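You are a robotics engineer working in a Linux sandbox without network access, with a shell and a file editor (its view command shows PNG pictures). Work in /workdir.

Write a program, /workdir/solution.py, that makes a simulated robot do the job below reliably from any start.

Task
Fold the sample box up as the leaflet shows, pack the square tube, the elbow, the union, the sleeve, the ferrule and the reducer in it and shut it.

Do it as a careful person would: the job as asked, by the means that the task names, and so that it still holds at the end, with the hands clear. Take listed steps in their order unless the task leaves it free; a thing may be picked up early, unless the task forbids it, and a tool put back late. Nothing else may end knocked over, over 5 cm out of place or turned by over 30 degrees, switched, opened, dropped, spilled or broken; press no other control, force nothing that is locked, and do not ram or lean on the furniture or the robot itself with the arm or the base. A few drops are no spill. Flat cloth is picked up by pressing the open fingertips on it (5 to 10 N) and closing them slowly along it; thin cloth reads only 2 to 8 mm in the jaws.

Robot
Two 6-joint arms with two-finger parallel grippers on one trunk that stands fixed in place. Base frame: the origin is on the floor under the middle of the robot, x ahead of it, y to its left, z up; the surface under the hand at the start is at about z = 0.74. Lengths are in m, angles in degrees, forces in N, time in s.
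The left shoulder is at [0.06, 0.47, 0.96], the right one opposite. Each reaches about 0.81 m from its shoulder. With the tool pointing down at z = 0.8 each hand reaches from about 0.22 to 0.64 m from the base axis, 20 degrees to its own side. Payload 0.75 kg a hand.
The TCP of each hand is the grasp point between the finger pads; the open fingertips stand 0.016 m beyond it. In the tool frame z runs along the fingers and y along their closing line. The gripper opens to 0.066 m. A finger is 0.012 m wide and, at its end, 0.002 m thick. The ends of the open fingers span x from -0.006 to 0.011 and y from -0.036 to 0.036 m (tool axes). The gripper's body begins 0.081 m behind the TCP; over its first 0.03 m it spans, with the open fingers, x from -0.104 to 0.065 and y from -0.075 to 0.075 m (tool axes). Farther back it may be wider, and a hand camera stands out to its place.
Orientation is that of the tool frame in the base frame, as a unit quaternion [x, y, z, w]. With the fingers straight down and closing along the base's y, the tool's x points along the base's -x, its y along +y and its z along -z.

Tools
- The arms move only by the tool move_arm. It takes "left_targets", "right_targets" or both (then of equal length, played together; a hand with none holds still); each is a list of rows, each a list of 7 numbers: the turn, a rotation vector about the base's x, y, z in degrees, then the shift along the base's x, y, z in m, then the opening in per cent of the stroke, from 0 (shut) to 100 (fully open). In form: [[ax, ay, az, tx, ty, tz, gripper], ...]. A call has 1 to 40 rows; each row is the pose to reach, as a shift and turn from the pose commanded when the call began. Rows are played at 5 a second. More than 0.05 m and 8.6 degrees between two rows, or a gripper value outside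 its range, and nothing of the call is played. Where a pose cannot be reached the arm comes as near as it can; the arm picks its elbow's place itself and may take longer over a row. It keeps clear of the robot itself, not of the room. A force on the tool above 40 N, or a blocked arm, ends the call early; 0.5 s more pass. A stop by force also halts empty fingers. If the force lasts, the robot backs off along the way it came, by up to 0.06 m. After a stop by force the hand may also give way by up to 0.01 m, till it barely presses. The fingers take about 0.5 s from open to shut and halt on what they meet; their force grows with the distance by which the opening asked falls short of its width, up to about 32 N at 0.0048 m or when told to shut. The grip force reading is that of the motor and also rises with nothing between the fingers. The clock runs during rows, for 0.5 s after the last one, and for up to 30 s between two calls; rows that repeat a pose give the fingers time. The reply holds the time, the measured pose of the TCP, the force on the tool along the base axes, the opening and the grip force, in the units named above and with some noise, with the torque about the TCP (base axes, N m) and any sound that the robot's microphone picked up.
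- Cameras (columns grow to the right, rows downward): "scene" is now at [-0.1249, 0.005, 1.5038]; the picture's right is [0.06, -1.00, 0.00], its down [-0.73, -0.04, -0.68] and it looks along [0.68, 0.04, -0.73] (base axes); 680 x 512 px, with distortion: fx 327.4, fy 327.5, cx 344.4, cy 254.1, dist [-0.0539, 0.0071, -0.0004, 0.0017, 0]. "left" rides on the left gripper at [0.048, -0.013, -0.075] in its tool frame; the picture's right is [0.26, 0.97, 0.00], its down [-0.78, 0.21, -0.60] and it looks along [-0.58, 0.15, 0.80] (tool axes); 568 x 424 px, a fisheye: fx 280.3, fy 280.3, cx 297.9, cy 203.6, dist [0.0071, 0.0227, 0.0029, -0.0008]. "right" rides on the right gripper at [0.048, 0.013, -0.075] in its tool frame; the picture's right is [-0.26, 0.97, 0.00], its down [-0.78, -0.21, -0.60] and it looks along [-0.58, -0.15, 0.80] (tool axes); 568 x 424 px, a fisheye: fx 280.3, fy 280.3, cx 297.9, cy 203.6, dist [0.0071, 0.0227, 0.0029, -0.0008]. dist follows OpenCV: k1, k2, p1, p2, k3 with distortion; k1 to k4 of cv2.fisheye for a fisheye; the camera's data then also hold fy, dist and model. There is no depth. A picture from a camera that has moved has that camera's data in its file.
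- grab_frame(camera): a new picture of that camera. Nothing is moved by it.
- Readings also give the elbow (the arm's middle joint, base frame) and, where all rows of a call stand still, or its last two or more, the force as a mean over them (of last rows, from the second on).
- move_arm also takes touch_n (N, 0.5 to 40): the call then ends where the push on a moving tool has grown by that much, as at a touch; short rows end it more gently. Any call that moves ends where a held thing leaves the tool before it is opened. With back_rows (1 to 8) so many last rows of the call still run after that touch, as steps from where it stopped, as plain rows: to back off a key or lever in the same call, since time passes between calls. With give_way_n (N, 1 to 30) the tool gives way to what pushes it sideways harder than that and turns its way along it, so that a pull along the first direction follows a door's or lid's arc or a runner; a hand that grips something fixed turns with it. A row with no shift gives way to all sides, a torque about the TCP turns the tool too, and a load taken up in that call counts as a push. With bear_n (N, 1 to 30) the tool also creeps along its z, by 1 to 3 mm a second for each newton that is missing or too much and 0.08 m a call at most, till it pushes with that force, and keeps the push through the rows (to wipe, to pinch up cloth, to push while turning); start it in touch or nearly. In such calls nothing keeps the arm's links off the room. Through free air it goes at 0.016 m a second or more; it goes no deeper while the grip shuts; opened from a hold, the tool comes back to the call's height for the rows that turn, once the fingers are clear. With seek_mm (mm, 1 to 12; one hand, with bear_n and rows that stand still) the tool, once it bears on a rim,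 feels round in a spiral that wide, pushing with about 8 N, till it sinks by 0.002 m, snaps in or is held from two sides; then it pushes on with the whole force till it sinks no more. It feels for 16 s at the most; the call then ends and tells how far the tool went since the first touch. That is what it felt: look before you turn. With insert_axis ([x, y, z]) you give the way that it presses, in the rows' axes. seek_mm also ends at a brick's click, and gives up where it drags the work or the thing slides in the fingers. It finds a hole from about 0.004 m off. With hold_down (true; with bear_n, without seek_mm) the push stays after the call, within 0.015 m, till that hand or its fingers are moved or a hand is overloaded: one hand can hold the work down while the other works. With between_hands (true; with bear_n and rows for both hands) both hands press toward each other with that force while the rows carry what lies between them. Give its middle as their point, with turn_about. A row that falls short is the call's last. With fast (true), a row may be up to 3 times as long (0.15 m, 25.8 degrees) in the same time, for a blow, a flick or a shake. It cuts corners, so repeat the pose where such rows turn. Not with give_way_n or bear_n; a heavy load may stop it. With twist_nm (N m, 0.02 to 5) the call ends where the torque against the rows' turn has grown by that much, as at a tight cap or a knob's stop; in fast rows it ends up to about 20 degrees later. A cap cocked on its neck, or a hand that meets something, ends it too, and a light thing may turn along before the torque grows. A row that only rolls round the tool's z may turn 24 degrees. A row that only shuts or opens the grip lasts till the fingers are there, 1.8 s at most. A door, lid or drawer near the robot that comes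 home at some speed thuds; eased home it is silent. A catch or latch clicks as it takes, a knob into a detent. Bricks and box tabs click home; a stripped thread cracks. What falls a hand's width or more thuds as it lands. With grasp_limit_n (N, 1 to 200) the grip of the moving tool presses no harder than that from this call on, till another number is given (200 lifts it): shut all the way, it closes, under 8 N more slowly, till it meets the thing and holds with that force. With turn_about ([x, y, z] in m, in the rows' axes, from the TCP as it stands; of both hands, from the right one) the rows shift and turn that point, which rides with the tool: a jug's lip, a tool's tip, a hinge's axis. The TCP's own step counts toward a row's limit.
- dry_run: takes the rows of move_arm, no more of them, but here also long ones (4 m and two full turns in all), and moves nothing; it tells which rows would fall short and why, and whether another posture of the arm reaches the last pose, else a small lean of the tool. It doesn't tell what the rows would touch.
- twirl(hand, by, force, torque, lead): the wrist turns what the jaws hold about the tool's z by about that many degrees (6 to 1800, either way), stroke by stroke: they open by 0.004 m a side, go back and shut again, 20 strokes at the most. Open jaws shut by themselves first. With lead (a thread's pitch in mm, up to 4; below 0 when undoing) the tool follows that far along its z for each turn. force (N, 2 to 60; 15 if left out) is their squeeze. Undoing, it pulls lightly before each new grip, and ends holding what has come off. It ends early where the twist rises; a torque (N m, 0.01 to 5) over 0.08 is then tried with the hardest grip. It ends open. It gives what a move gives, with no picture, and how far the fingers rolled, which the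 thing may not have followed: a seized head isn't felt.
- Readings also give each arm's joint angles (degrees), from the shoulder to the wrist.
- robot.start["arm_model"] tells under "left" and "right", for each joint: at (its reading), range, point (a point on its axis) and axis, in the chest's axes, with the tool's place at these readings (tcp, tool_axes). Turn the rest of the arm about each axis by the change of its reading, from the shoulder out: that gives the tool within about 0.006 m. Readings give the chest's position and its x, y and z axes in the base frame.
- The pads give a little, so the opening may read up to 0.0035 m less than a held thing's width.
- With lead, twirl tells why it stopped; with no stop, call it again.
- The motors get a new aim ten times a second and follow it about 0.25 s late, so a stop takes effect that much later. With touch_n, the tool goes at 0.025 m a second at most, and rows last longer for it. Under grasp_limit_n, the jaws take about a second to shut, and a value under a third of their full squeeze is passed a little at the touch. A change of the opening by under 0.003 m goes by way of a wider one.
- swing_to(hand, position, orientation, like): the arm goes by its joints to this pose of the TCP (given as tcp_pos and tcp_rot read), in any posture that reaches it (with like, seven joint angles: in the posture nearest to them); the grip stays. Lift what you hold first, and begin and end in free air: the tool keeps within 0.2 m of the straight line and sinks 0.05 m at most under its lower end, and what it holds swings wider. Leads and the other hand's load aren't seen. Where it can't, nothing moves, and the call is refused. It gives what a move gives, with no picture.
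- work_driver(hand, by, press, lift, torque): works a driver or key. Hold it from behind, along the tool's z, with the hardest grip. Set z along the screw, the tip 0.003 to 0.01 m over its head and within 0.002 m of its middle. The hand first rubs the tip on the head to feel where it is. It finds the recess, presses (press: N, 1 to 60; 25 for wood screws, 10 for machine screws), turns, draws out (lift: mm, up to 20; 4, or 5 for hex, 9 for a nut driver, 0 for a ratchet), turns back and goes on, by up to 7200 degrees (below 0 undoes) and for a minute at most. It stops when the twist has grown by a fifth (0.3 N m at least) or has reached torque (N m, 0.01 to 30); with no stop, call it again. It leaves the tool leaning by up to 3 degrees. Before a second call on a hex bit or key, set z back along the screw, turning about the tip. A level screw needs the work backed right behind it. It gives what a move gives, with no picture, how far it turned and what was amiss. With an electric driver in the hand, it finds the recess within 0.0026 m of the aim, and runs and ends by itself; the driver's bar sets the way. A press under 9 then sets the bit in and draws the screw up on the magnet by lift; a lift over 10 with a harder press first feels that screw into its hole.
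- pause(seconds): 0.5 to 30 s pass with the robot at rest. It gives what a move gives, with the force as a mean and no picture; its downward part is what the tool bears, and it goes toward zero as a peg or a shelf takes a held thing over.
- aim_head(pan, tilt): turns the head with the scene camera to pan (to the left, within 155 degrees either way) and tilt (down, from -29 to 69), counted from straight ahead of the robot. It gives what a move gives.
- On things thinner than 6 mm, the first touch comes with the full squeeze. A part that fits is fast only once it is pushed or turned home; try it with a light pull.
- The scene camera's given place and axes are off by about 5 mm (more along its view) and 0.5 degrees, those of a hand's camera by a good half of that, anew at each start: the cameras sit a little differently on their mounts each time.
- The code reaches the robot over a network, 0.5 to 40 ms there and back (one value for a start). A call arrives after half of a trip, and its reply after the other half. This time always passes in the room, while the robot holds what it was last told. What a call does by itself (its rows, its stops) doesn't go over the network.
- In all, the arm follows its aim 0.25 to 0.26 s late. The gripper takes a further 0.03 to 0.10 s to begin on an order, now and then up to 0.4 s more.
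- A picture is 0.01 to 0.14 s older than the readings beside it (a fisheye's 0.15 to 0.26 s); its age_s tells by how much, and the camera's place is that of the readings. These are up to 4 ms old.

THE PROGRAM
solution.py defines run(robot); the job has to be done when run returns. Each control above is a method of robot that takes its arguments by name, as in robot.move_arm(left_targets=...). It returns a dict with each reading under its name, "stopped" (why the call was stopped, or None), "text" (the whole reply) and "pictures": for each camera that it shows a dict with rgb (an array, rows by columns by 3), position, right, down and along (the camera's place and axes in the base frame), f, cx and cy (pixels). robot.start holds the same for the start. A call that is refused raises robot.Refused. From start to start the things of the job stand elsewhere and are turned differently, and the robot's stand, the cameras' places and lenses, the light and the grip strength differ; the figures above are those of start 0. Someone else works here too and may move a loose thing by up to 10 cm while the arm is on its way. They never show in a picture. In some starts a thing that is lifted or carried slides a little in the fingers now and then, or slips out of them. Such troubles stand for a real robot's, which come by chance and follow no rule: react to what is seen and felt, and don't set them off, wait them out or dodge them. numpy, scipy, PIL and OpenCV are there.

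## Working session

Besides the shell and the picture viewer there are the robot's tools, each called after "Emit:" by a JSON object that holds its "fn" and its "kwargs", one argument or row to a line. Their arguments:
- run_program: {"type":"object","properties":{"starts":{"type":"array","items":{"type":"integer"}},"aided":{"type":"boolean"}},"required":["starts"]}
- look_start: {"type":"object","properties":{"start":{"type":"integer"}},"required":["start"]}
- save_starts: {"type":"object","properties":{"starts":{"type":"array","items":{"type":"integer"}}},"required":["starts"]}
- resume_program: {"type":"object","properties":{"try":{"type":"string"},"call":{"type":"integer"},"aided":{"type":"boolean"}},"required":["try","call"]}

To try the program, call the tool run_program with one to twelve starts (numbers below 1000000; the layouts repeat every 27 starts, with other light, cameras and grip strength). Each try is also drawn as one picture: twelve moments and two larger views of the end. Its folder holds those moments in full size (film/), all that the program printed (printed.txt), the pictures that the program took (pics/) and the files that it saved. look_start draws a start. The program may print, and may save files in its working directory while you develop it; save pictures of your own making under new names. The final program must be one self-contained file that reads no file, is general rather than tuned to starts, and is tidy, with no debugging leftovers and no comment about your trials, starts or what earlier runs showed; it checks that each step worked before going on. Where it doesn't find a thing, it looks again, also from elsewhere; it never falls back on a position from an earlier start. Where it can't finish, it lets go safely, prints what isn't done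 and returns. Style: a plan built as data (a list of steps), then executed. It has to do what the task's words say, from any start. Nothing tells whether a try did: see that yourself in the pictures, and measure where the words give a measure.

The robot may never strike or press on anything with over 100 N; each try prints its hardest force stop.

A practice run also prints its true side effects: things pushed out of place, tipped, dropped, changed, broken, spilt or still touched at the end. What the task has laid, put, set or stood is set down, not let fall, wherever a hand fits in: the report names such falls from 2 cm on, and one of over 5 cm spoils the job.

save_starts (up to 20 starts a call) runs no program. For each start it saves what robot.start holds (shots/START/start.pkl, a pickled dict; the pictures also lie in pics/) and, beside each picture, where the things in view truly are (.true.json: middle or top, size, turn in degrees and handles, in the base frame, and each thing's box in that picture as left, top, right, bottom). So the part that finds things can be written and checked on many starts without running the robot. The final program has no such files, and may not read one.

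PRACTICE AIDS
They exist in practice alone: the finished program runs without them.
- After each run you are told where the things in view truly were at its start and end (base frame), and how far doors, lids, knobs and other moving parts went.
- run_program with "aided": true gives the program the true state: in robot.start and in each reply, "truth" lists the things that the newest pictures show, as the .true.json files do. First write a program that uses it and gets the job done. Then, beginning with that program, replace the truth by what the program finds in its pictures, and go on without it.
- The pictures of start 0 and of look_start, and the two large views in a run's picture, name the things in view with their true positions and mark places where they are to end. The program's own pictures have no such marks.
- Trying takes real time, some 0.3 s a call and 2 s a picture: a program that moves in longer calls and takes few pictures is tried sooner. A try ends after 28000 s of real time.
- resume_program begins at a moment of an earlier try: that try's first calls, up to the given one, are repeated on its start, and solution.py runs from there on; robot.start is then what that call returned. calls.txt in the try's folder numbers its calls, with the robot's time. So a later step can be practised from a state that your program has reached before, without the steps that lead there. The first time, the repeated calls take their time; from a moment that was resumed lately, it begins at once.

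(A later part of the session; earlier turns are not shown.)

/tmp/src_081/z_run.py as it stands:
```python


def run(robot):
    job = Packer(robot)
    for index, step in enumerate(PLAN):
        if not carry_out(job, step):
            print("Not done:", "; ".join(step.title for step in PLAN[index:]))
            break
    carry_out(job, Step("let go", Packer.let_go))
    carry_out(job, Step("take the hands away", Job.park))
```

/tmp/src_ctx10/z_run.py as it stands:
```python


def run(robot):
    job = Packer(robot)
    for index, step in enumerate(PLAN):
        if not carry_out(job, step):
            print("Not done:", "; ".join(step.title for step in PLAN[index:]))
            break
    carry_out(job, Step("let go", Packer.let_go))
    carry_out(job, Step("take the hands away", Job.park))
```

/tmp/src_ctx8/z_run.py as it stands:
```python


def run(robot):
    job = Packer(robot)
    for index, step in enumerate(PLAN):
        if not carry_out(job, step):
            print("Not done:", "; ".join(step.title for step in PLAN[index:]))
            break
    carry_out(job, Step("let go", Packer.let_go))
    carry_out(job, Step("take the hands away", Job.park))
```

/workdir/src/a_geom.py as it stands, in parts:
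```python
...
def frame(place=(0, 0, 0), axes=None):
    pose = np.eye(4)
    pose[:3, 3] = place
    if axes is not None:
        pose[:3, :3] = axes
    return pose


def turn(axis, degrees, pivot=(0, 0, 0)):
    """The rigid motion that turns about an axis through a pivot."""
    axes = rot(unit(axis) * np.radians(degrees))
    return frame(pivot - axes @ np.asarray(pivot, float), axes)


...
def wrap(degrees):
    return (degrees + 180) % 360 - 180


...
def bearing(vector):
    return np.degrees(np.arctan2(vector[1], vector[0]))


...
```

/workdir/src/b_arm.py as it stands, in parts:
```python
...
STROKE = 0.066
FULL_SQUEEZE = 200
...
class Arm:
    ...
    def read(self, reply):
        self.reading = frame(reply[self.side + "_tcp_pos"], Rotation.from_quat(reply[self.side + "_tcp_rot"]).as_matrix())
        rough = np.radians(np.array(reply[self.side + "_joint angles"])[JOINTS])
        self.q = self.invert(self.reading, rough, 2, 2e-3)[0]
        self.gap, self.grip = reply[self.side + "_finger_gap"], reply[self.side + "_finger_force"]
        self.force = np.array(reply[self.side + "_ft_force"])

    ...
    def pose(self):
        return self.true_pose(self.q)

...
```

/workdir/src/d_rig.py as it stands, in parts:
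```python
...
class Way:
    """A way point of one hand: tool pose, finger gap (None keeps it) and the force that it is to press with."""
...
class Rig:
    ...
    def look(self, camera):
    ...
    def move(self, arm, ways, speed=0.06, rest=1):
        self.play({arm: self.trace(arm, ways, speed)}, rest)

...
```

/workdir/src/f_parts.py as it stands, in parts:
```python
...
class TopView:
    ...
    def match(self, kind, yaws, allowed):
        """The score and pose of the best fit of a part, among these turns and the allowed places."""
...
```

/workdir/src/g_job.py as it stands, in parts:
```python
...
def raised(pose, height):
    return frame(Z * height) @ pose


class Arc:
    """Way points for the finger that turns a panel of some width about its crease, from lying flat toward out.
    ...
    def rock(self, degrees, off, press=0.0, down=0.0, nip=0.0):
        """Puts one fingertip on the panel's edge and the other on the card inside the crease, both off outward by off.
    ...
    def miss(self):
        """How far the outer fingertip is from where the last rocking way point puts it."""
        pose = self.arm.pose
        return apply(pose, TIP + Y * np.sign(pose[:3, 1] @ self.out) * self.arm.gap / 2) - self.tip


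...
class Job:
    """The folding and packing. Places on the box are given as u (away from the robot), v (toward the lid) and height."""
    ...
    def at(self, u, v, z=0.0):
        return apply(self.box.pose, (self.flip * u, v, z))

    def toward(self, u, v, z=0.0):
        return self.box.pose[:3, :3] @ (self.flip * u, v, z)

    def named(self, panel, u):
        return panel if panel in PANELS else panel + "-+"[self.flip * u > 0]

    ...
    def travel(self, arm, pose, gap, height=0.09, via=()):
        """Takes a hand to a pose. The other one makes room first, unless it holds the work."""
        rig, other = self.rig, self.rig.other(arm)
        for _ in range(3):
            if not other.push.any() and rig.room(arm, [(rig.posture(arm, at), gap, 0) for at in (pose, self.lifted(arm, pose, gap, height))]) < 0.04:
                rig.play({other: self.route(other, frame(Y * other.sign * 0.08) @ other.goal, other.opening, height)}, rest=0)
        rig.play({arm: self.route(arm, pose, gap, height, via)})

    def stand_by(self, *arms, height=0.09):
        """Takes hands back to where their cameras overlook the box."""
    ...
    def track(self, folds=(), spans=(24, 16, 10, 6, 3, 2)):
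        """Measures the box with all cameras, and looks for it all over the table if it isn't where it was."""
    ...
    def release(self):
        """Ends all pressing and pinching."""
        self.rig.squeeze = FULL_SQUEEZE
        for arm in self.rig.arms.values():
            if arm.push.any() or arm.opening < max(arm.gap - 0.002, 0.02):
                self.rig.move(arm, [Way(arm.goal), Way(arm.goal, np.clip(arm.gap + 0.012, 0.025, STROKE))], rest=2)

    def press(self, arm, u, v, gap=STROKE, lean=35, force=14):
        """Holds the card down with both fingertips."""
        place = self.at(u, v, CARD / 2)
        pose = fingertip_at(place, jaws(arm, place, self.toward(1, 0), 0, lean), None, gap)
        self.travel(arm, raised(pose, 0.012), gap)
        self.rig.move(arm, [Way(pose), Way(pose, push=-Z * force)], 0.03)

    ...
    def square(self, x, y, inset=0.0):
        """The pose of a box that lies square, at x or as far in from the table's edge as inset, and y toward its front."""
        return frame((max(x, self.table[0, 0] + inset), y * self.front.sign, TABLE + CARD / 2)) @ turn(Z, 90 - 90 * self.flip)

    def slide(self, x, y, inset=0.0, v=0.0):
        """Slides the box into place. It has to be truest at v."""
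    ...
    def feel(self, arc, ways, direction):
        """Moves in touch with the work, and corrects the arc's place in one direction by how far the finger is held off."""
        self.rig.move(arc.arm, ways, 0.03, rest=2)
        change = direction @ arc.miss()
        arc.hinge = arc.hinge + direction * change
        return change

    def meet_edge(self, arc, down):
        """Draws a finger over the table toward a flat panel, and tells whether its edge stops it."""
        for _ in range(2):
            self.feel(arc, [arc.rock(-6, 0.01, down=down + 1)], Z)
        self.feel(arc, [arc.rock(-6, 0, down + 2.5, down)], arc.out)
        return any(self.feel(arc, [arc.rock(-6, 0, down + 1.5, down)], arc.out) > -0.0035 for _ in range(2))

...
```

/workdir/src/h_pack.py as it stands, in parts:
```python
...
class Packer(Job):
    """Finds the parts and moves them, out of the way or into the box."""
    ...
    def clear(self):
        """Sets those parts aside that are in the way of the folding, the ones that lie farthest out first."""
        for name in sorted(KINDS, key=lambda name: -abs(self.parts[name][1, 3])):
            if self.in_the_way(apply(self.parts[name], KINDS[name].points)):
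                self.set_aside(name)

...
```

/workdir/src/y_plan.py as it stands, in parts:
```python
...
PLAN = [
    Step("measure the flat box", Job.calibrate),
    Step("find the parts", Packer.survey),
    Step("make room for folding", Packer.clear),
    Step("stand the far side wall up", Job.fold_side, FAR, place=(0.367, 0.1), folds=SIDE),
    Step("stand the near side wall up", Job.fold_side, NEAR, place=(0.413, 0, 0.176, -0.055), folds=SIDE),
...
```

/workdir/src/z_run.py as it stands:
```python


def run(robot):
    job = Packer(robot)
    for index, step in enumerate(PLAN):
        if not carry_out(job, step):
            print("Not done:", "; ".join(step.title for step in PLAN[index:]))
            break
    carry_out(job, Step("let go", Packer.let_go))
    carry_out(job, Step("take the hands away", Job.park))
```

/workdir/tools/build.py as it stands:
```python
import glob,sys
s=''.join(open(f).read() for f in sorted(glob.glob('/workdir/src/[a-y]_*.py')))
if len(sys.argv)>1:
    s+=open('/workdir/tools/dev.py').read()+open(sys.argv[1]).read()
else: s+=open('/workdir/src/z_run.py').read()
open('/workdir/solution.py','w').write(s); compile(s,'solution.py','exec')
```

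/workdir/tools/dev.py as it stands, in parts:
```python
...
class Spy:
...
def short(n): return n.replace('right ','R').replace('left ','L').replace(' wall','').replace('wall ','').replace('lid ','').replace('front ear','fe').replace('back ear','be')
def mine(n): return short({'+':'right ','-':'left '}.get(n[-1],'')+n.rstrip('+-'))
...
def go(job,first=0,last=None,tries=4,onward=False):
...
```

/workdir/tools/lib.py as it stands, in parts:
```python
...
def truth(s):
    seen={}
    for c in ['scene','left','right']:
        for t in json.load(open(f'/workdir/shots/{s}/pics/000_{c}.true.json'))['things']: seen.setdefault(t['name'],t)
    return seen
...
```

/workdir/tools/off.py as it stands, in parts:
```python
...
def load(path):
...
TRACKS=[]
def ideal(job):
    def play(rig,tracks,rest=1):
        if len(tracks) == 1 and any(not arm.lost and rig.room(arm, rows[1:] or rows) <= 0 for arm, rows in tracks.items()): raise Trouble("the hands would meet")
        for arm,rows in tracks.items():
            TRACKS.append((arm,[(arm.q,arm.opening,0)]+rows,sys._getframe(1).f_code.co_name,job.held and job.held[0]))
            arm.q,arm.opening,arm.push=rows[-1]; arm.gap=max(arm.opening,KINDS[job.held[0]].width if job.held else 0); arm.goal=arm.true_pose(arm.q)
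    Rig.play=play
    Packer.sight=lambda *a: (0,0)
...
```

```bash
cd /workdir && cat > /tmp/m1.py <<'EOF'
exec(open('/workdir/tools/off.py').read())
import copy
run=sys.argv[1]; steps=[int(a) for a in sys.argv[2:]]
def state(i): return glob.glob(f'{run}/s{i}_*.pkl')[0]
def trk(job,folds=(),spans=None): job.box.angles|=dict(folds)
Job.track=trk
Job.seat_tabs=lambda job,u: None
Job.meet_edge=lambda job,arc,down: (job.rig.move(arc.arm,[arc.rock(-6,0.01,down=4),arc.rock(-6,0,5,3)]),True)[1]
Job.feel=lambda job,arc,ways,d: (job.rig.move(arc.arm,ways),0)[1]
def trial(i,dx,dy,da):
    job=load(state(i-1)); ideal(job)
    for a in job.rig.arms.values(): a.goal=a.pose
    place=[s.place for s in PLAN[:i+1] if s.place][-1]
    T=job.square(*place[:3])
    job.box.pose=frame((dx/1000,dy/1000*job.front.sign,0))@T@turn(Z,da*job.front.sign)
    try:
        job.stand_by(job.front,job.rear)
        PLAN[i].action(job,*PLAN[i].arguments); return ''
    except Trouble as t: return str(t)
    finally: TRACKS.clear()
for i in steps:
    job=load(state(i-1)); place=[s.place for s in PLAN[:i+1] if s.place][-1]; T=job.square(*place[:3])
    out=f'{i} flip {job.flip} was {((job.box.pose-T)[:2,3]*(1000,1000*job.front.sign)).round()} {wrap(bearing(job.box.pose[:3,0])-bearing(T[:3,0]))*job.front.sign:.1f} | '
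    for name,unit_,vals in (('x',(1,0,0),(5,10,15,20,30,45)),('y',(0,1,0),(10,20,30,45)),('a',(0,0,1),(3,6,9,14))):
        for sg in (1,-1):
            ok=0
            for v in vals:
                r=trial(i,*(np.array(unit_)*v*sg))
                if r: break
                ok=v
            out+=f"{name}{'+-'[sg<0]}{ok}{'*' if r else ''} "
    print(out,flush=True)
EOF
(timeout 560 python3 /tmp/m1.py runs/094_start11 5 6 7 8 9 10 11 > /tmp/m1a.txt 2>&1 &) ; timeout 560 python3 /tmp/m1.py runs/094_start11 3 4 12 13 14 15 23 > /tmp/m1b.txt 2>&1; sleep 5; cat /tmp/m1a.txt /tmp/m1b.txt
```

```text
5 flip -1 was [ 17. -32.] -1.4 | x+45 x-45 y+45 y-45 a+9* a-14 
6 flip -1 was [0. 2.] 0.7 | x+45 x-45 y+45 y-45 a+14 a-14 
7 flip -1 was [2. 1.] 0.2 | x+45 x-45 y+45 y-45 a+9* a-14 
8 flip -1 was [4. 4.] -0.4 | x+45 x-45 y+45 y-45 a+14 a-14 
9 flip -1 was [6. 6.] 0.4 | x+30* x-45 y+20* y-45 a+14 a-14 
10 flip -1 was [-5.  2.] -0.7 | x+45 x-45 y+45 y-45 a+14 a-14 
/workdir/src/d_rig.py:141: RuntimeWarning: divide by zero encountered in scalar divide
  extra *= min(1, most / np.linalg.norm(extra))
11 flip -1 was [-11.  -6.] -0.5 | x+45 x-45 y+45 y-45 a+14 a-14 
3 flip -1 was [121.  19.] -8.2 | x+30* x-45 y+45 y-45 a+14 a-14 
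4 flip -1 was [-69.  98.] 3.6 | x+45 x-45 y+45 y-45 a+14 a-14 
12 flip -1 was [  9. -71.] -0.3 | x+45 x-45 y+45 y-45 a+6* a-14 
13 flip -1 was [-27. -26.] -5.8 | x+45 x-45 y+45 y-45 a+14 a-14 
14 flip -1 was [-1. 11.] 1.9 | x+45 x-45 y+45 y-45 a+14 a-14 
15 flip -1 was [ 54. 119.] 2.3 | x+45 x-45 y+45 y-45 a+14 a-14 
23 flip -1 was [ 1. -2.] 0.3 | x+45 x-45 y+45 y-45 a+14 a-14 
```

```bash
cd /workdir && cut -c1-220 runs/094_start123/log.txt | grep -vE '^(1[6-9]|2[0-2]) '; cat runs/094_start123/printed.txt; grep -c swing_to runs/09[345]_start*/calls.txt | tr '\n' ' '; grep -h "left the tool" runs/09[34]_start*/log.txt | wc -l
```

```text
0 27 
1 29 <29 squ 0.85 e11 elb 1.16 e13 uni 1.14 e9 sle 1.13 e3 fer 1.11 e4 red 1.51 e6>
2 51 (31 fer 1.21 d1 e5) g24 g24 (38 fer 1.27 d1 e6) (40 uni 1.49 d1 e8) g32 g32 (47 uni 1.57 d4 e10) (49 squ 0.98 d2 e10) g0
2 85 [56 0.94] <58 squ 0.79 e10 elb 1.28 e13 uni 1.09 e10 sle 1.24 e3 fer 1.23 e6 red 1.63 e6> (60 red 1.49 d1 e7) g41 g41 (67 red 1.54 d1 e7) (69 elb 1.45 d4 e13) g23 g23 (76 elb 1.46 d1 e12) (78 sle 1.11 d1 e3) g31 g31
3 134 [91 0.87] [97 0.84] L L L [134 0.92 Lside 89 Lfe -36 Lbe -38]
4 175 [140 0.90 Lfe -36/-35] [146 0.90] L L [175 0.94 Rside 89 Rfe -31/-30 Rbe -35/-36]
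5 192 [181 0.87] [192 0.90 Lfe 92]
6 202 [202 0.91 Rfe 90/90 Rbe -28/-28]
  [206 move_arm] stopped in row 21 (right hand): the held thing left the tool
  [207 swing_to] stopped (right hand): the held thing left the tool
7 209 
  [210 move_arm] stopped in row 3 (right hand): the held thing left the tool
7 218 [218 0.90 moved 18 1 Lbe 99]
8 228 [228 0.89 Rbe 89/90]
  [245 move_arm] right hand out of reach, approached as far as the arm can: row 4 (row 4: joint 2 at its end (1 is at the shoulder); short by 0.009 m and 1.0 degrees)
9 245 [241 0.91 front 15/15]
9 278 [254 0.89 moved 22 3 front 9/8 top 21/26] [267 0.89 front 14/12] [278 0.90 front 6/7 top 56/57]
10 288 [288 0.87 top 82/84]
  [305 move_arm] stopped in row 2 (left hand): the held thing left the tool
  [317 move_arm] heard: click, click
11 322 [293 0.82 Rside 86/86 Lside 83/83 Lfe 92/90 Lbe 102/101] rocks 2 clicks 2 [322 0.87 front 91/90 top 75/89 inner 101/90]
12 350 [328 0.86] L [350 0.90 Lwing 93/92]
13 378 [356 0.85] L [378 0.87 Rwing 93/92]
14 397 L [397 0.88 flap 53/57]
15 429 [403 0.85] [409 0.84] [420 0.82 ERR 5mm -1deg t3 back 22 lid -3/-0] [429 0.85 back 29 lid 1/2]
23 504 [504 0.77 back 91/89 lid 88/93 flap 89/86]
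 504 
 505 
make room for folding: the square tube is not in the fingers
fold the far back ear in: stopped in row 21 (right hand): the held thing left the tool; the commanded pose is now the measured one
   new 245 {'right hand out of reach, approached as far as the arm can': 'row 4 (row 4: joint 2 at its end (1 is at the shoulder); short by 0.009 m and 1.0 degrees)'}
bend the inner wall up: a pose was out of reach
DONE t 1027.6
runs/093_start108/calls.txt:4 runs/093_start109/calls.txt:2 runs/093_start11/calls.txt:4 runs/093_start110/calls.txt:4 runs/093_start111/calls.txt:4 runs/093_start112/calls.txt:2 runs/093_start113/calls.txt:4 runs/093_start115/calls.txt:4 runs/093_start23/calls.txt:4 runs/093_start24/calls.txt:6 runs/093_start26/calls.txt:6 runs/093_start6/calls.txt:4 runs/094_start11/calls.txt:2 runs/094_start116/calls.txt:6 runs/094_start117/calls.txt:2 runs/094_start118/calls.txt:8 runs/094_start120/calls.txt:4 runs/094_start121/calls.txt:4 runs/094_start122/calls.txt:6 runs/094_start123/calls.txt:10 runs/094_start124/calls.txt:2 runs/094_start125/calls.txt:4 runs/094_start126/calls.txt:2 runs/094_start127/calls.txt:4 runs/095_start1019/calls.txt:4 runs/095_start1020/calls.txt:4 runs/095_start1021/calls.txt:2 runs/095_start1022/calls.txt:2 runs/095_start1023/calls.txt:4 runs/095_start1024/calls.txt:4 runs/095_start1025/calls.txt:2 runs/095_start1026/calls.txt:4 runs/095_start1027/calls.txt:2 runs/095_start1028/calls.txt:11 runs/095_start1029/calls.txt:2 runs/095_start1030/calls.txt:6 24
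```

```bash
cd /workdir && for d in runs/09[34]_start*; do awk -v d=$d '/stopped/{s=s" "$0} /^[0-9]+ [0-9]+/{ if(s!=""){print d,"step",$1,s; s=""} }' $d/log.txt | sed 's/stopped in//g; s/the held thing left the tool/LEFT/g; s/move_arm//g; s/runs\///' | cut -c1-200; done
```

```text
093_start108 step 11    [263 ]  row 2 (right hand): LEFT   [264 swing_to] stopped (right hand): LEFT
093_start11 step 7    [161 ]  row 22 (right hand): LEFT
093_start110 step 11    [211 ]  row 1 (right hand): the force on the tool passed its limit at 40 N 
093_start111 step 11    [252 ]  row 2 (right hand): LEFT
093_start113 step 11    [251 ]  row 2 (left hand): LEFT
093_start115 step 11    [242 ]  row 2 (left hand): LEFT
093_start23 step 4    [183 ]  row 6 (left hand): the force on the tool passed its limit at 40 N 
093_start24 step 11    [257 ]  row 2 (right hand): LEFT   [260 ]  row 2 (right hand): LEFT
093_start26 step 4    [128 ]  row 6 (left hand): the force on the tool passed its limit at 40 N 
093_start26 step 11    [260 ]  row 2 (left hand): LEFT
093_start6 step 11    [240 ]  row 2 (left hand): LEFT
094_start116 step 7    [203 ]  row 21 (right hand): LEFT
094_start116 step 11    [271 ]  row 2 (left hand): LEFT
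094_start118 step 7    [192 ]  row 21 (left hand): LEFT
094_start118 step 11    [260 ]  row 2 (right hand): LEFT   [263 ]  row 2 (right hand): LEFT
094_start120 step 11    [228 ]  row 3 (left hand): LEFT
094_start121 step 7    [201 ]  row 22 (right hand): LEFT
094_start122 step 7    [178 ]  row 22 (right hand): LEFT
094_start122 step 11    [246 ]  row 2 (left hand): LEFT
094_start123 step 7    [206 ]  row 21 (right hand): LEFT   [207 swing_to] stopped (right hand): LEFT
094_start123 step 7    [210 ]  row 3 (right hand): LEFT
094_start123 step 11    [305 ]  row 2 (left hand): LEFT
094_start125 step 11    [228 ]  row 1 (right hand): the force on the tool passed its limit at 40 N 
094_start127 step 11    [271 ]  row 2 (left hand): LEFT
```

```bash
cd /workdir && cut -c1-220 runs/094_start124/log.txt | grep -vE '^(1[6-9]|2[0-2]) '; awk '$1>330' runs/094_start124/feel.txt | cut -c1-150 | head -150
```

```text
0 27 
1 29 <29 squ 1.02 e3 elb 1.05 e6 uni 1.10 e4 sle 1.10 e5 fer 1.18 e5 red 1.55 e5>
2 56 (31 squ 0.87 d2 e1) g19 g19 (38 squ 1.05 d1 e2) (40 elb 1.48 d1 e5) g23 g23 (47 elb 1.48 d1 e5) (49 fer 1.09 d1 e6) g24 g24 (56 fer 1.11 d2 e7)
3 91 [62 0.85] L L [91 0.92 Lside 89 Lfe -37 Lbe -39]
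4 132 [97 0.89 Lfe -37/-36] [103 0.90] L L [132 0.94 Rside 89 Rfe -30/-30 Rbe -35/-35]
5 149 [138 0.88] [149 0.91 Lfe 92]
6 159 [159 0.91 Rfe 90/89]
7 169 [169 0.91 Lbe 89]
8 179 [179 0.90 Rbe 88/90]
9 203 [192 0.90 front 14/14] [203 0.91 front 7/7 top 53/54]
10 213 [213 0.89 top 81/85]
  [240 move_arm] heard: click, click
11 245 [218 0.82 Rside 87/86 Lside 86/86 Lfe 92/90 Lbe 90/90] rocks 2 clicks 2 [245 0.90 front 91/90 top 72/89 inner 101/90]
12 306 [251 0.83] L L L L L [306 0.89 moved 14 9 Lwing 92/92]
13 346 [312 0.86] [318 0.86] [324 0.88] L [346 0.90 Rwing 93/92]
14 397 L L L L L L
14 462 [402 0.89 flap 2/0] [408 0.83] L L L L L L
14 488 [467 0.89 flap 2/1] L [488 0.88 flap 51/56]
15 520 [494 0.85] [500 0.84] [511 0.83 ERR 5mm 0deg t3 back 23 lid -3/-0] [520 0.89 back 29 lid 2/2]
23 594 [594 0.83 back 91/88 lid 87/93 flap 91/86]
 594 
 595 
331 z -1.0 miss 1.5 -1.0 tip [155.3 238.5  -1.8] g66 [0. 1. 9.] [  6. -10.  16.]
332 z -0.0 miss 1.4 -0.0 tip [155.2 238.5  -1.8] g66 [ 1.  4. 14.] [  5. -10.  18.]
333 o -2.2 miss -2.2 0.0 tip [141.5 238.7  -1.8] g66 [-17. -12.   9.] [ 5. -6. 19.]
334 o -0.3 miss -0.3 -0.0 tip [141.2 238.7  -1.9] g66 [-16. -11.   9.] [ 5. -7. 20.]
335 z -0.4 miss -0.4 -0.4 tip [140.9 238.8   2.7] g66 [-15. -10.  16.] [-0. -3. 19.]
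336 z 0.1 miss -1.2 0.1 tip [140.  238.8   2.7] g65 [-16.  -6.  21.] [ 1. -2. 20.]
337 z -0.6 miss -1.0 -0.6 tip [138.8 238.8   9.7] g65 [-19. -10.  19.] [ 1. -3. 18.]
338 z -0.0 miss -0.6 -0.0 tip [136.5 238.3  16.9] g64 [-21. -10.  21.] [ 1. -2. 20.]
350 z 0.0 miss 1.7 0.0 tip [  0.3 328.5  -0.8] g66 [ 3.  2. 14.] [ 4. -7. 19.]
351 z 0.0 miss 1.7 0.0 tip [  0.3 328.4  -0.8] g66 [ 3.  2. 14.] [ 3. -6. 18.]
352 o -0.4 miss -0.4 0.1 tip [ -0.1 316.3  -0.7] g66 [ -9. -18.  11.] [ 0. -2. 22.]
353 o -0.1 miss -0.1 0.1 tip [ -0.1 316.2  -0.6] g66 [-12. -19.   9.] [ 0. -3. 20.]
354 z -1.5 miss 0.1 -1.5 tip [ -0.2 316.3   2.6] g66 [ -9. -17.  16.] [ 1. -2. 21.]
355 z 0.3 miss -0.1 0.3 tip [ -0.5 316.1   2.9] g66 [ -3. -15.  22.] [ 1. -2. 21.]
356 z -2.1 miss -8.6 -2.1 tip [  0.8 306.1   8.3] g56 [ -6. -15.  18.] [ 1. -4. 21.]
358 z 0.0 miss 1.4 0.0 tip [  0.4 327.5  -0.8] g65 [ 4.  4. 13.] [ 1. -4. 19.]
359 z -0.1 miss 1.3 -0.1 tip [  0.4 327.5  -0.9] g65 [ 4.  4. 13.] [ 1. -3. 20.]
360 o -0.7 miss -0.7 0.2 tip [ -0.2 315.5  -0.7] g66 [-11. -19.  10.] [ 0. -0. 22.]
361 o -0.1 miss -0.1 0.2 tip [ -0.4 315.4  -0.7] g66 [-11. -17.   9.] [-1.  0. 23.]
362 z -1.1 miss -0.2 -1.1 tip [  0.1 315.2   2.8] g66 [ -8. -18.  17.] [ 1. -2. 22.]
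363 z -0.1 miss -0.4 -0.1 tip [ -0.1 315.    2.7] g66 [ -3. -16.  22.] [ 0. -1. 22.]
364 z -2.4 miss -11.5 -2.4 tip [  0.6 302.5   7.9] g54 [ 2. -7. 13.] [ 0. -0. 22.]
366 z 0.3 miss 1.2 0.3 tip [  0.2 326.6  -0.6] g66 [ 3.  3. 13.] [ 1. -2. 19.]
367 z 0.0 miss 1.2 0.0 tip [  0.2 326.7  -0.6] g66 [ 2.  3. 11.] [ 0. -2. 22.]
368 o -1.3 miss -1.3 -0.2 tip [ -0.1 314.2  -0.8] g66 [-13. -21.  10.] [-1.  3. 23.]
369 o 0.0 miss 0.0 -0.2 tip [ -0.2 314.2  -0.8] g66 [ -8. -18.   7.] [-1.  2. 23.]
370 z -1.6 miss 0.6 -1.6 tip [ -0.4 314.7   2.7] g66 [ -9. -17.  16.] [ 0.  1. 22.]
371 z 0.1 miss 0.1 0.1 tip [ -0.5 314.3   2.7] g66 [ -8. -19.  22.] [-0.  1. 21.]
372 z -2.5 miss -11.3 -2.5 tip [  0.6 301.5   7.8] g53 [-0. -9. 15.] [ 0.  1. 22.]
374 z -0.1 miss 1.7 -0.1 tip [  0.4 325.8  -0.6] g66 [-2.  0.  8.] [-1. -0. 22.]
375 z 0.0 miss 1.7 0.0 tip [  0.4 325.8  -0.6] g66 [-1. -1. 10.] [ 0.  0. 22.]
376 o -0.3 miss -0.3 -0.3 tip [  0.8 313.9  -0.9] g66 [-12. -20.  10.] [-0.  2. 23.]
377 o -0.0 miss -0.0 -0.2 tip [  0.7 313.8  -0.9] g66 [ -7. -13.   9.] [-1.  2. 22.]
378 z -1.4 miss -0.1 -1.4 tip [  0.4 313.8   2.9] g66 [-10. -18.  17.] [-1.  2. 22.]
379 z -0.1 miss -0.4 -0.1 tip [  0.4 313.4   2.8] g66 [-12. -22.  22.] [-0.  1. 23.]
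380 z -2.6 miss -11.6 -2.6 tip [  1.2 300.8   7.8] g53 [-1. -9. 15.] [-2.  1. 22.]
382 z -0.0 miss 1.8 -0.0 tip [  0.3 325.7  -0.7] g66 [1. 1. 9.] [-1.  1. 22.]
383 z -0.1 miss 1.8 -0.1 tip [  0.2 325.7  -0.8] g66 [ 0.  1. 11.] [-0.  1. 22.]
384 o -0.3 miss -0.3 0.0 tip [ -0.1 313.6  -0.8] g66 [-12. -22.  11.] [-1.  5. 24.]
385 o -0.1 miss -0.1 0.1 tip [ -0.4 313.5  -0.7] g66 [-10. -16.   8.] [-2.  3. 23.]
386 z -1.6 miss 0.1 -1.6 tip [ -0.1 313.6   2.5] g66 [ -8. -17.  15.] [-1.  3. 23.]
387 z 0.1 miss -0.2 0.1 tip [ -0.3 313.3   2.6] g66 [-10. -20.  22.] [-1.  3. 24.]
388 z -2.2 miss -9.3 -2.2 tip [  0.3 302.7   8. ] g56 [ -7. -17.  16.] [-2.  2. 22.]
390 z 0.0 miss 0.7 0.0 tip [  0.5 324.2  -0.8] g66 [ 2.  2. 12.] [-1.  1. 23.]
391 z -0.1 miss 0.5 -0.1 tip [  0.5 324.   -0.8] g66 [ 1.  2. 11.] [ 0.  1. 22.]
392 o -0.6 miss -0.6 0.0 tip [  0.1 312.9  -0.8] g66 [-12. -22.  12.] [-2.  5. 24.]
393 o -0.0 miss -0.0 0.0 tip [ -0.1 312.8  -0.8] g66 [-10. -17.  10.] [-2.  4. 24.]
394 z -1.2 miss 0.4 -1.2 tip [ -0.2 313.2   2.8] g66 [-10. -19.  16.] [-1.  3. 24.]
395 z -0.0 miss 0.4 -0.0 tip [ -0.1 313.2   2.7] g66 [ -5. -16.  22.] [-2.  4. 24.]
396 z -2.1 miss -9.0 -2.1 tip [  0.5 302.4   8.2] g56 [ -5. -14.  18.] [-2.  3. 23.]
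415 z 0.2 miss 0.5 0.2 tip [  0.3 327.2  -0.6] g66 [-0. -1. 11.] [ 3. -6. 18.]
416 z -0.1 miss 0.5 -0.1 tip [  0.3 327.2  -0.7] g66 [-0. -1. 11.] [ 3. -6. 18.]
417 o -1.0 miss -1.0 -0.1 tip [ -1.  315.7  -0.7] g66 [-14. -22.  10.] [ 1. -1. 21.]
418 o -0.0 miss -0.0 0.0 tip [ -0.9 315.7  -0.6] g66 [ -8. -14.   8.] [ 2. -2. 21.]
419 z -1.2 miss 0.4 -1.2 tip [ -0.4 316.1   2.9] g66 [ -8. -16.  15.] [ 2. -2. 20.]
420 z 0.0 miss 0.2 0.0 tip [ -0.6 315.9   2.9] g66 [ -8. -17.  19.] [ 1. -3. 20.]
421 z -2.4 miss -11.5 -2.4 tip [  0.4 302.8   8.1] g54 [ 3. -7. 13.] [ 0. -0. 19.]
423 z 0.0 miss 0.8 0.0 tip [  0.  326.5  -0.7] g66 [ 4.  4. 13.] [ 2. -3. 18.]
424 z 0.0 miss 0.8 0.0 tip [  0.  326.5  -0.7] g66 [ 4.  4. 13.] [ 2. -3. 18.]
425 o -0.3 miss -0.3 -0.2 tip [  0.1 315.4  -0.9] g66 [-11. -20.  12.] [ 0.  1. 22.]
426 o -0.1 miss -0.1 -0.1 tip [ -0.1 315.3  -0.8] g66 [-11. -16.   8.] [ 1. -1. 22.]
427 z -1.4 miss 0.4 -1.4 tip [  0.3 315.7   2.8] g66 [-10. -18.  16.] [ 1. -2. 21.]
428 z 0.0 miss -0.3 0.0 tip [  0.1 315.1   2.8] g66 [-10. -20.  20.] [ 2. -2. 20.]
429 z -2.6 miss -12.4 -2.6 tip [  0.8 301.5   7.8] g53 [ -5. -13.  14.] [ 1. -0. 20.]
431 z -0.0 miss 1.3 -0.0 tip [ -0.5 326.6  -0.7] g66 [ 2.  3. 12.] [ 1. -1. 20.]
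432 z -0.0 miss 1.3 -0.0 tip [ -0.4 326.7  -0.7] g66 [ 2.  2. 12.] [ 1. -2. 21.]
433 o -0.9 miss -0.9 -0.2 tip [ -0.6 314.4  -0.9] g66 [ -7. -18.  11.] [-1.  1. 23.]
434 o -0.0 miss -0.0 -0.1 tip [ -0.7 314.4  -0.8] g66 [-10. -17.   6.] [ 1.  1. 21.]
435 z -1.4 miss 0.3 -1.4 tip [ -0.3 314.7   2.8] g66 [ -8. -17.  16.] [ 1.  0. 21.]
436 z 0.1 miss -0.0 0.1 tip [ -0.3 314.4   2.9] g66 [ -6. -17.  21.] [ 1. -0. 22.]
437 z -2.8 miss -11.7 -2.8 tip [  0.5 301.3   7.7] g53 [ -5. -13.  14.] [-0.  2. 21.]
439 z 0.0 miss 0.8 0.0 tip [  0.6 325.2  -0.7] g66 [ 1.  2. 10.] [ 0. -1. 20.]
440 z 0.0 miss 0.8 0.0 tip [  0.6 325.2  -0.7] g66 [ 2.  2. 10.] [ 1.  0. 20.]
441 o -0.6 miss -0.6 -0.1 tip [ -0.6 313.8  -0.7] g66 [ -8. -19.  11.] [-1.  3. 23.]
442 o -0.1 miss -0.1 -0.1 tip [ -0.8 313.7  -0.7] g66 [ -4. -13.  10.] [-0.  3. 23.]
443 z -1.4 miss 0.4 -1.4 tip [ -0.7 314.1   2.8] g66 [ -7. -16.  15.] [-0.  2. 22.]
444 z 0.0 miss -0.0 0.0 tip [ -0.9 313.6   2.8] g66 [-10. -20.  21.] [-0.  2. 22.]
445 z -1.9 miss -8.3 -1.9 tip [  0.4 303.9   8.5] g56 [ -7. -15.  15.] [-1.  1. 23.]
447 z -0.0 miss 0.8 -0.0 tip [  0.4 324.5  -0.7] g65 [ 1.  2. 11.] [-0.  0. 20.]
448 z 0.0 miss 0.8 0.0 tip [  0.4 324.5  -0.7] g65 [ 2.  1. 12.] [-0.  2. 21.]
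449 o -0.3 miss -0.3 0.0 tip [ -0.1 313.4  -0.7] g66 [-13. -22.  11.] [-1.  4. 23.]
450 o 0.1 miss 0.1 0.1 tip [ -0.1 313.5  -0.6] g66 [-11. -16.   7.] [-2.  4. 23.]
451 z -1.4 miss 0.2 -1.4 tip [  0.1 313.7   2.8] g66 [ -8. -17.  15.] [-1.  4. 22.]
452 z -0.0 miss -0.1 -0.0 tip [  0.  313.3   2.7] g66 [-10. -19.  22.] [-1.  2. 22.]
453 z -1.9 miss -9.1 -1.9 tip [  0.9 302.9   8.4] g56 [ -8. -16.  17.] [-2.  4. 22.]
455 z -0.1 miss 0.5 -0.1 tip [  0.4 324.   -0.8] g66 [ 2.  3. 12.] [ 0.  2. 22.]
456 z 0.0 miss 0.5 0.0 tip [  0.4 324.   -0.8] g66 [ 1.  3. 12.] [-1.  2. 21.]
457 o -0.3 miss -0.3 -0.1 tip [  0.4 313.2  -0.9] g66 [-12. -22.  10.] [-2.  4. 23.]
458 o -0.0 miss -0.0 -0.1 tip [  0.4 313.2  -0.9] g66 [-10. -16.   6.] [-1.  4. 22.]
459 z -1.4 miss 0.3 -1.4 tip [  0.3 313.5   2.7] g66 [ -9. -16.  16.] [-2.  4. 22.]
460 z 0.0 miss 0.0 0.0 tip [  0.3 313.2   2.7] g66 [ -6. -15.  20.] [-1.  2. 22.]
461 z -2.7 miss -12.1 -2.7 tip [  1.  299.6   7.6] g53 [ -4. -12.  15.] [-2.  3. 22.]
473 z 0.1 miss -0.1 0.1 tip [  2.6 326.7  -0.7] g66 [ 4.  2. 15.] [ 3. -6. 18.]
474 z -0.0 miss -0.1 -0.0 tip [  2.6 326.7  -0.7] g66 [ 2.  1. 14.] [ 4. -5. 18.]
475 o -0.4 miss -0.4 0.1 tip [  0.6 316.4  -0.6] g66 [-14. -22.  11.] [ 5. -5. 19.]
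476 o -0.2 miss -0.2 0.2 tip [  0.6 316.2  -0.5] g66 [-12. -17.   9.] [ 4. -6. 19.]
477 z -1.3 miss 0.2 -1.3 tip [  0.8 316.4   2.9] g66 [ -9. -17.  16.] [ 4. -6. 18.]
478 z -0.1 miss -0.2 -0.1 tip [  0.7 316.    2.7] g66 [ -7. -18.  20.] [ 4. -5. 19.]
479 z -0.3 miss 0.3 -0.3 tip [  0.7 315.   10.1] g65 [-10. -21.  20.] [ 4. -4. 19.]
480 z -0.5 miss 0.2 -0.5 tip [  0.9 312.3  16.8] g64 [-11. -24.  22.] [ 3. -4. 20.]
```

```bash
cd /workdir && cat > /tmp/f1.py <<'EOF'
import glob,re,collections
st=collections.defaultdict(collections.Counter)
for d in sorted(glob.glob('runs/09[34]_start*')):
    ends=[(int(l.split()[1]),int(l.split()[0])) for l in open(d+'/log.txt') if re.match(r'\d+ \d+',l)]
    rows=[]
    for l in open(d+'/feel.txt'):
        p=l.replace('[',' ').replace(']',' ').split(); rows.append((int(p[0]),p[1],float(p[2]),float(p[4]),float(p[9]),int(p[10][1:])))
    tries=[];
    for i,r in enumerate(rows):
        if i==0 or r[0]-rows[i-1][0]>1: tries.append([])
        tries[-1].append(r)
    per=collections.defaultdict(list)
    for t in tries:
        step=[s for n,s in ends if n>=t[0][0]]
        if not step: continue
        k=max([i for i,r in enumerate(t) if r[1]=='o'] or [0]); pry=t[k+1:]
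        res='over' if not pry else 'ok' if len(pry)==4 and pry[-1][3]>-7 else f'f{len(pry)}'
        per[step[0]].append(res)
    print(d[5:],' | '.join(f"{s}: "+' '.join(v) for s,v in per.items()))
EOF
python3 /tmp/f1.py
```

```text
093_start108 3: f4 ok | 4: f4 ok | 12: f2 f2 f2 f2
093_start109 3: f3 f3 ok | 4: f4 ok | 12: f3 f3 f3 f3 ok | 13: f3 ok | 14: ok
093_start11 3: f4 ok | 4: f4 ok | 12: ok | 13: f3 ok | 14: ok
093_start110 3: ok | 4: f4 ok | 12: f4 ok | 13: f3 ok | 14: ok
093_start111 3: f4 ok | 4: f4 f4 ok | 12: ok | 13: ok | 14: ok
093_start112 3: f4 f3 f3 f3 ok | 4: f3 f3 f3 ok | 12: ok | 13: ok | 14: f3 f3 f3 f3 f4 ok
093_start113 3: f3 f3 ok | 4: f2 ok | 12: f3 ok | 13: f3 f3 ok | 14: ok
093_start115 3: f3 f3 f3 ok | 4: ok | 12: ok | 13: f3 ok | 14: ok
093_start23 3: f4 f3 f3 f3 f3 f3 ok | 4: f4 f3 ok | 12: f3 f3 ok | 13: ok | 14: ok
093_start24 3: f3 f3 ok | 4: f4 ok | 12: f3 f3 f3 f4 f4 ok | 13: f3 ok | 14: ok
093_start26 3: f4 ok | 4: f4 f3 ok | 12: f3 f3 f3 f3 f3 f4 ok | 13: f3 f4 ok | 14: f3 f3 f3 f4 ok
093_start6 3: f4 ok | 4: f4 ok | 12: ok | 13: ok | 14: ok
094_start11 3: f4 ok | 4: f4 ok | 12: f3 f3 ok | 13: f3 ok | 14: ok
094_start116 3: f4 ok | 4: f3 f3 f4 ok | 12: f4 ok | 13: f3 ok | 14: ok
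094_start117 3: f4 ok | 4: f4 ok | 12: ok | 13: f3 ok | 14: ok
094_start118 3: f4 ok | 4: f3 f4 ok | 12: f3 f3 f3 ok | 13: f4 ok | 14: ok
094_start120 3: f4 f4 ok | 4: f4 ok | 12: f3 f3 f3 ok | 13: f3 ok | 14: ok
094_start121 3: f4 f4 f3 ok | 4: f4 ok | 12: f4 ok | 13: f3 ok | 14: ok
094_start122 3: f4 ok | 4: f4 ok | 12: f3 f4 ok | 13: f3 ok | 14: ok
094_start123 3: f3 f4 ok | 4: f4 ok | 12: ok | 13: ok | 14: ok
094_start124 3: f4 ok | 4: f4 ok | 12: f3 f3 f3 f4 ok | 13: ok | 14: f3 f3 f3 f3 f3 f3 f3 f3 f3 f3 f3 f3 ok
094_start125 3: f4 ok | 4: f4 ok | 12: ok | 13: f3 ok | 14: ok
094_start126 3: f4 ok | 4: f4 ok | 12: ok | 13: ok | 14: ok
094_start127 3: f4 f3 ok | 4: f4 ok | 12: f3 f3 ok | 13: f3 ok | 14: ok
```

```bash
cd /workdir && cat > exp/p1.py <<'EOF'
VAR={'A':(6,10,4,13,0),'B':(2,10,4,13,0),'C':(6,16,4,15,0),'D':(2,16,4,15,0),'E':(6,6,4,13,0),'F':(3,12,4,13,1)}
def ang(job,arc,name):
    job.rig.look(arc.arm.side); t=[t for n,t in job.rig.robot.truth.items() if short(n)==mine(name)]
    return f"{t[0]['now']:.1f}" if t and t[0]['call']==job.rig.robot.n else '?'
def one(job,arc,name,v):
    rig,arm=job.rig,arc.arm; at,sq,press,down,fast=VAR[v]
    before=arc.hinge; met=job.meet_edge(arc,3); felt=arc.hinge; s=v
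    if met:
        job.feel(arc,[arc.rock(a,0,3.5,12) for a in (-6,0,at)],Z)
        s+=' '+ang(job,arc,name)
        rig.squeeze=sq
        if fast: rig.move(arm,[arc.rock(at,0,press,down,.011)]*3+[arc.rock(15,0,press,down,.011)],.06,rest=2)
        else:
            job.feel(arc,[arc.rock(at,0,press,down,.011)]*2,Z); s+=f' g{arm.gap*1000:.0f}'
            job.feel(arc,[arc.rock(15,0,press,down,.011)],Z)
        s+=' '+ang(job,arc,name)+f' g{arm.gap*1000:.0f} '+('ok' if arc.miss()@arc.out>-.007 else 'FAIL')+f' F{np.linalg.norm(arm.force):.0f}'
        arc.hinge=felt
    else: arc.hinge=before+.003*arc.out; s+=' over'
    rig.move(arm,[Way(arm.goal),Way(raised(arm.goal,.004),STROKE),Way(raised(arc.rock(8,.01).pose,.006)),Way(raised(arc.rock(-6,.01).pose,.005))],.06,rest=0)
    rig.squeeze=FULL_SQUEEZE
    print(name,s,file=open('pry.txt','a'))
def series(job,name,place,pin,make):
    for order in ('ABCDEF','FEDCBA'):
        try:
            job.slide(*place); job.press(*pin); arc=make()
            job.travel(arc.arm,raised(arc.rock(-6,.01).pose,.008),STROKE)
            for v in order: one(job,arc,name,v)
        except Trouble as t: print(name,t,file=open('pry.txt','a'))
        job.release(); job.stand_by(job.front,job.rear); job.track()
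def run(robot):
    spy=Spy(robot); job=Packer(spy)
    if not go(job,0,3): return
    series(job,job.named('side',1),(0.367,0.1),(job.rear,-.02,.027,.045,45),lambda:Arc(job.front,job.at(.101,-.055),job.toward(1,0),.0543,25))
    series(job,job.named('wing',1),(0.38,0.075),(job.front,-.018,.156,.045,45),lambda:Arc(job.rear,job.at(.0975,.238),job.toward(1,0),.0465,25))
    series(job,'flap',(0.41,0.1,0,0.228),(job.front,0,.165,.02,45),lambda:Arc(job.rear,job.at(0,.2705),job.toward(0,1),.0465,0,(6,14,32)))
EOF
python3 tools/build.py exp/p1.py
```

```text
(no output)
```

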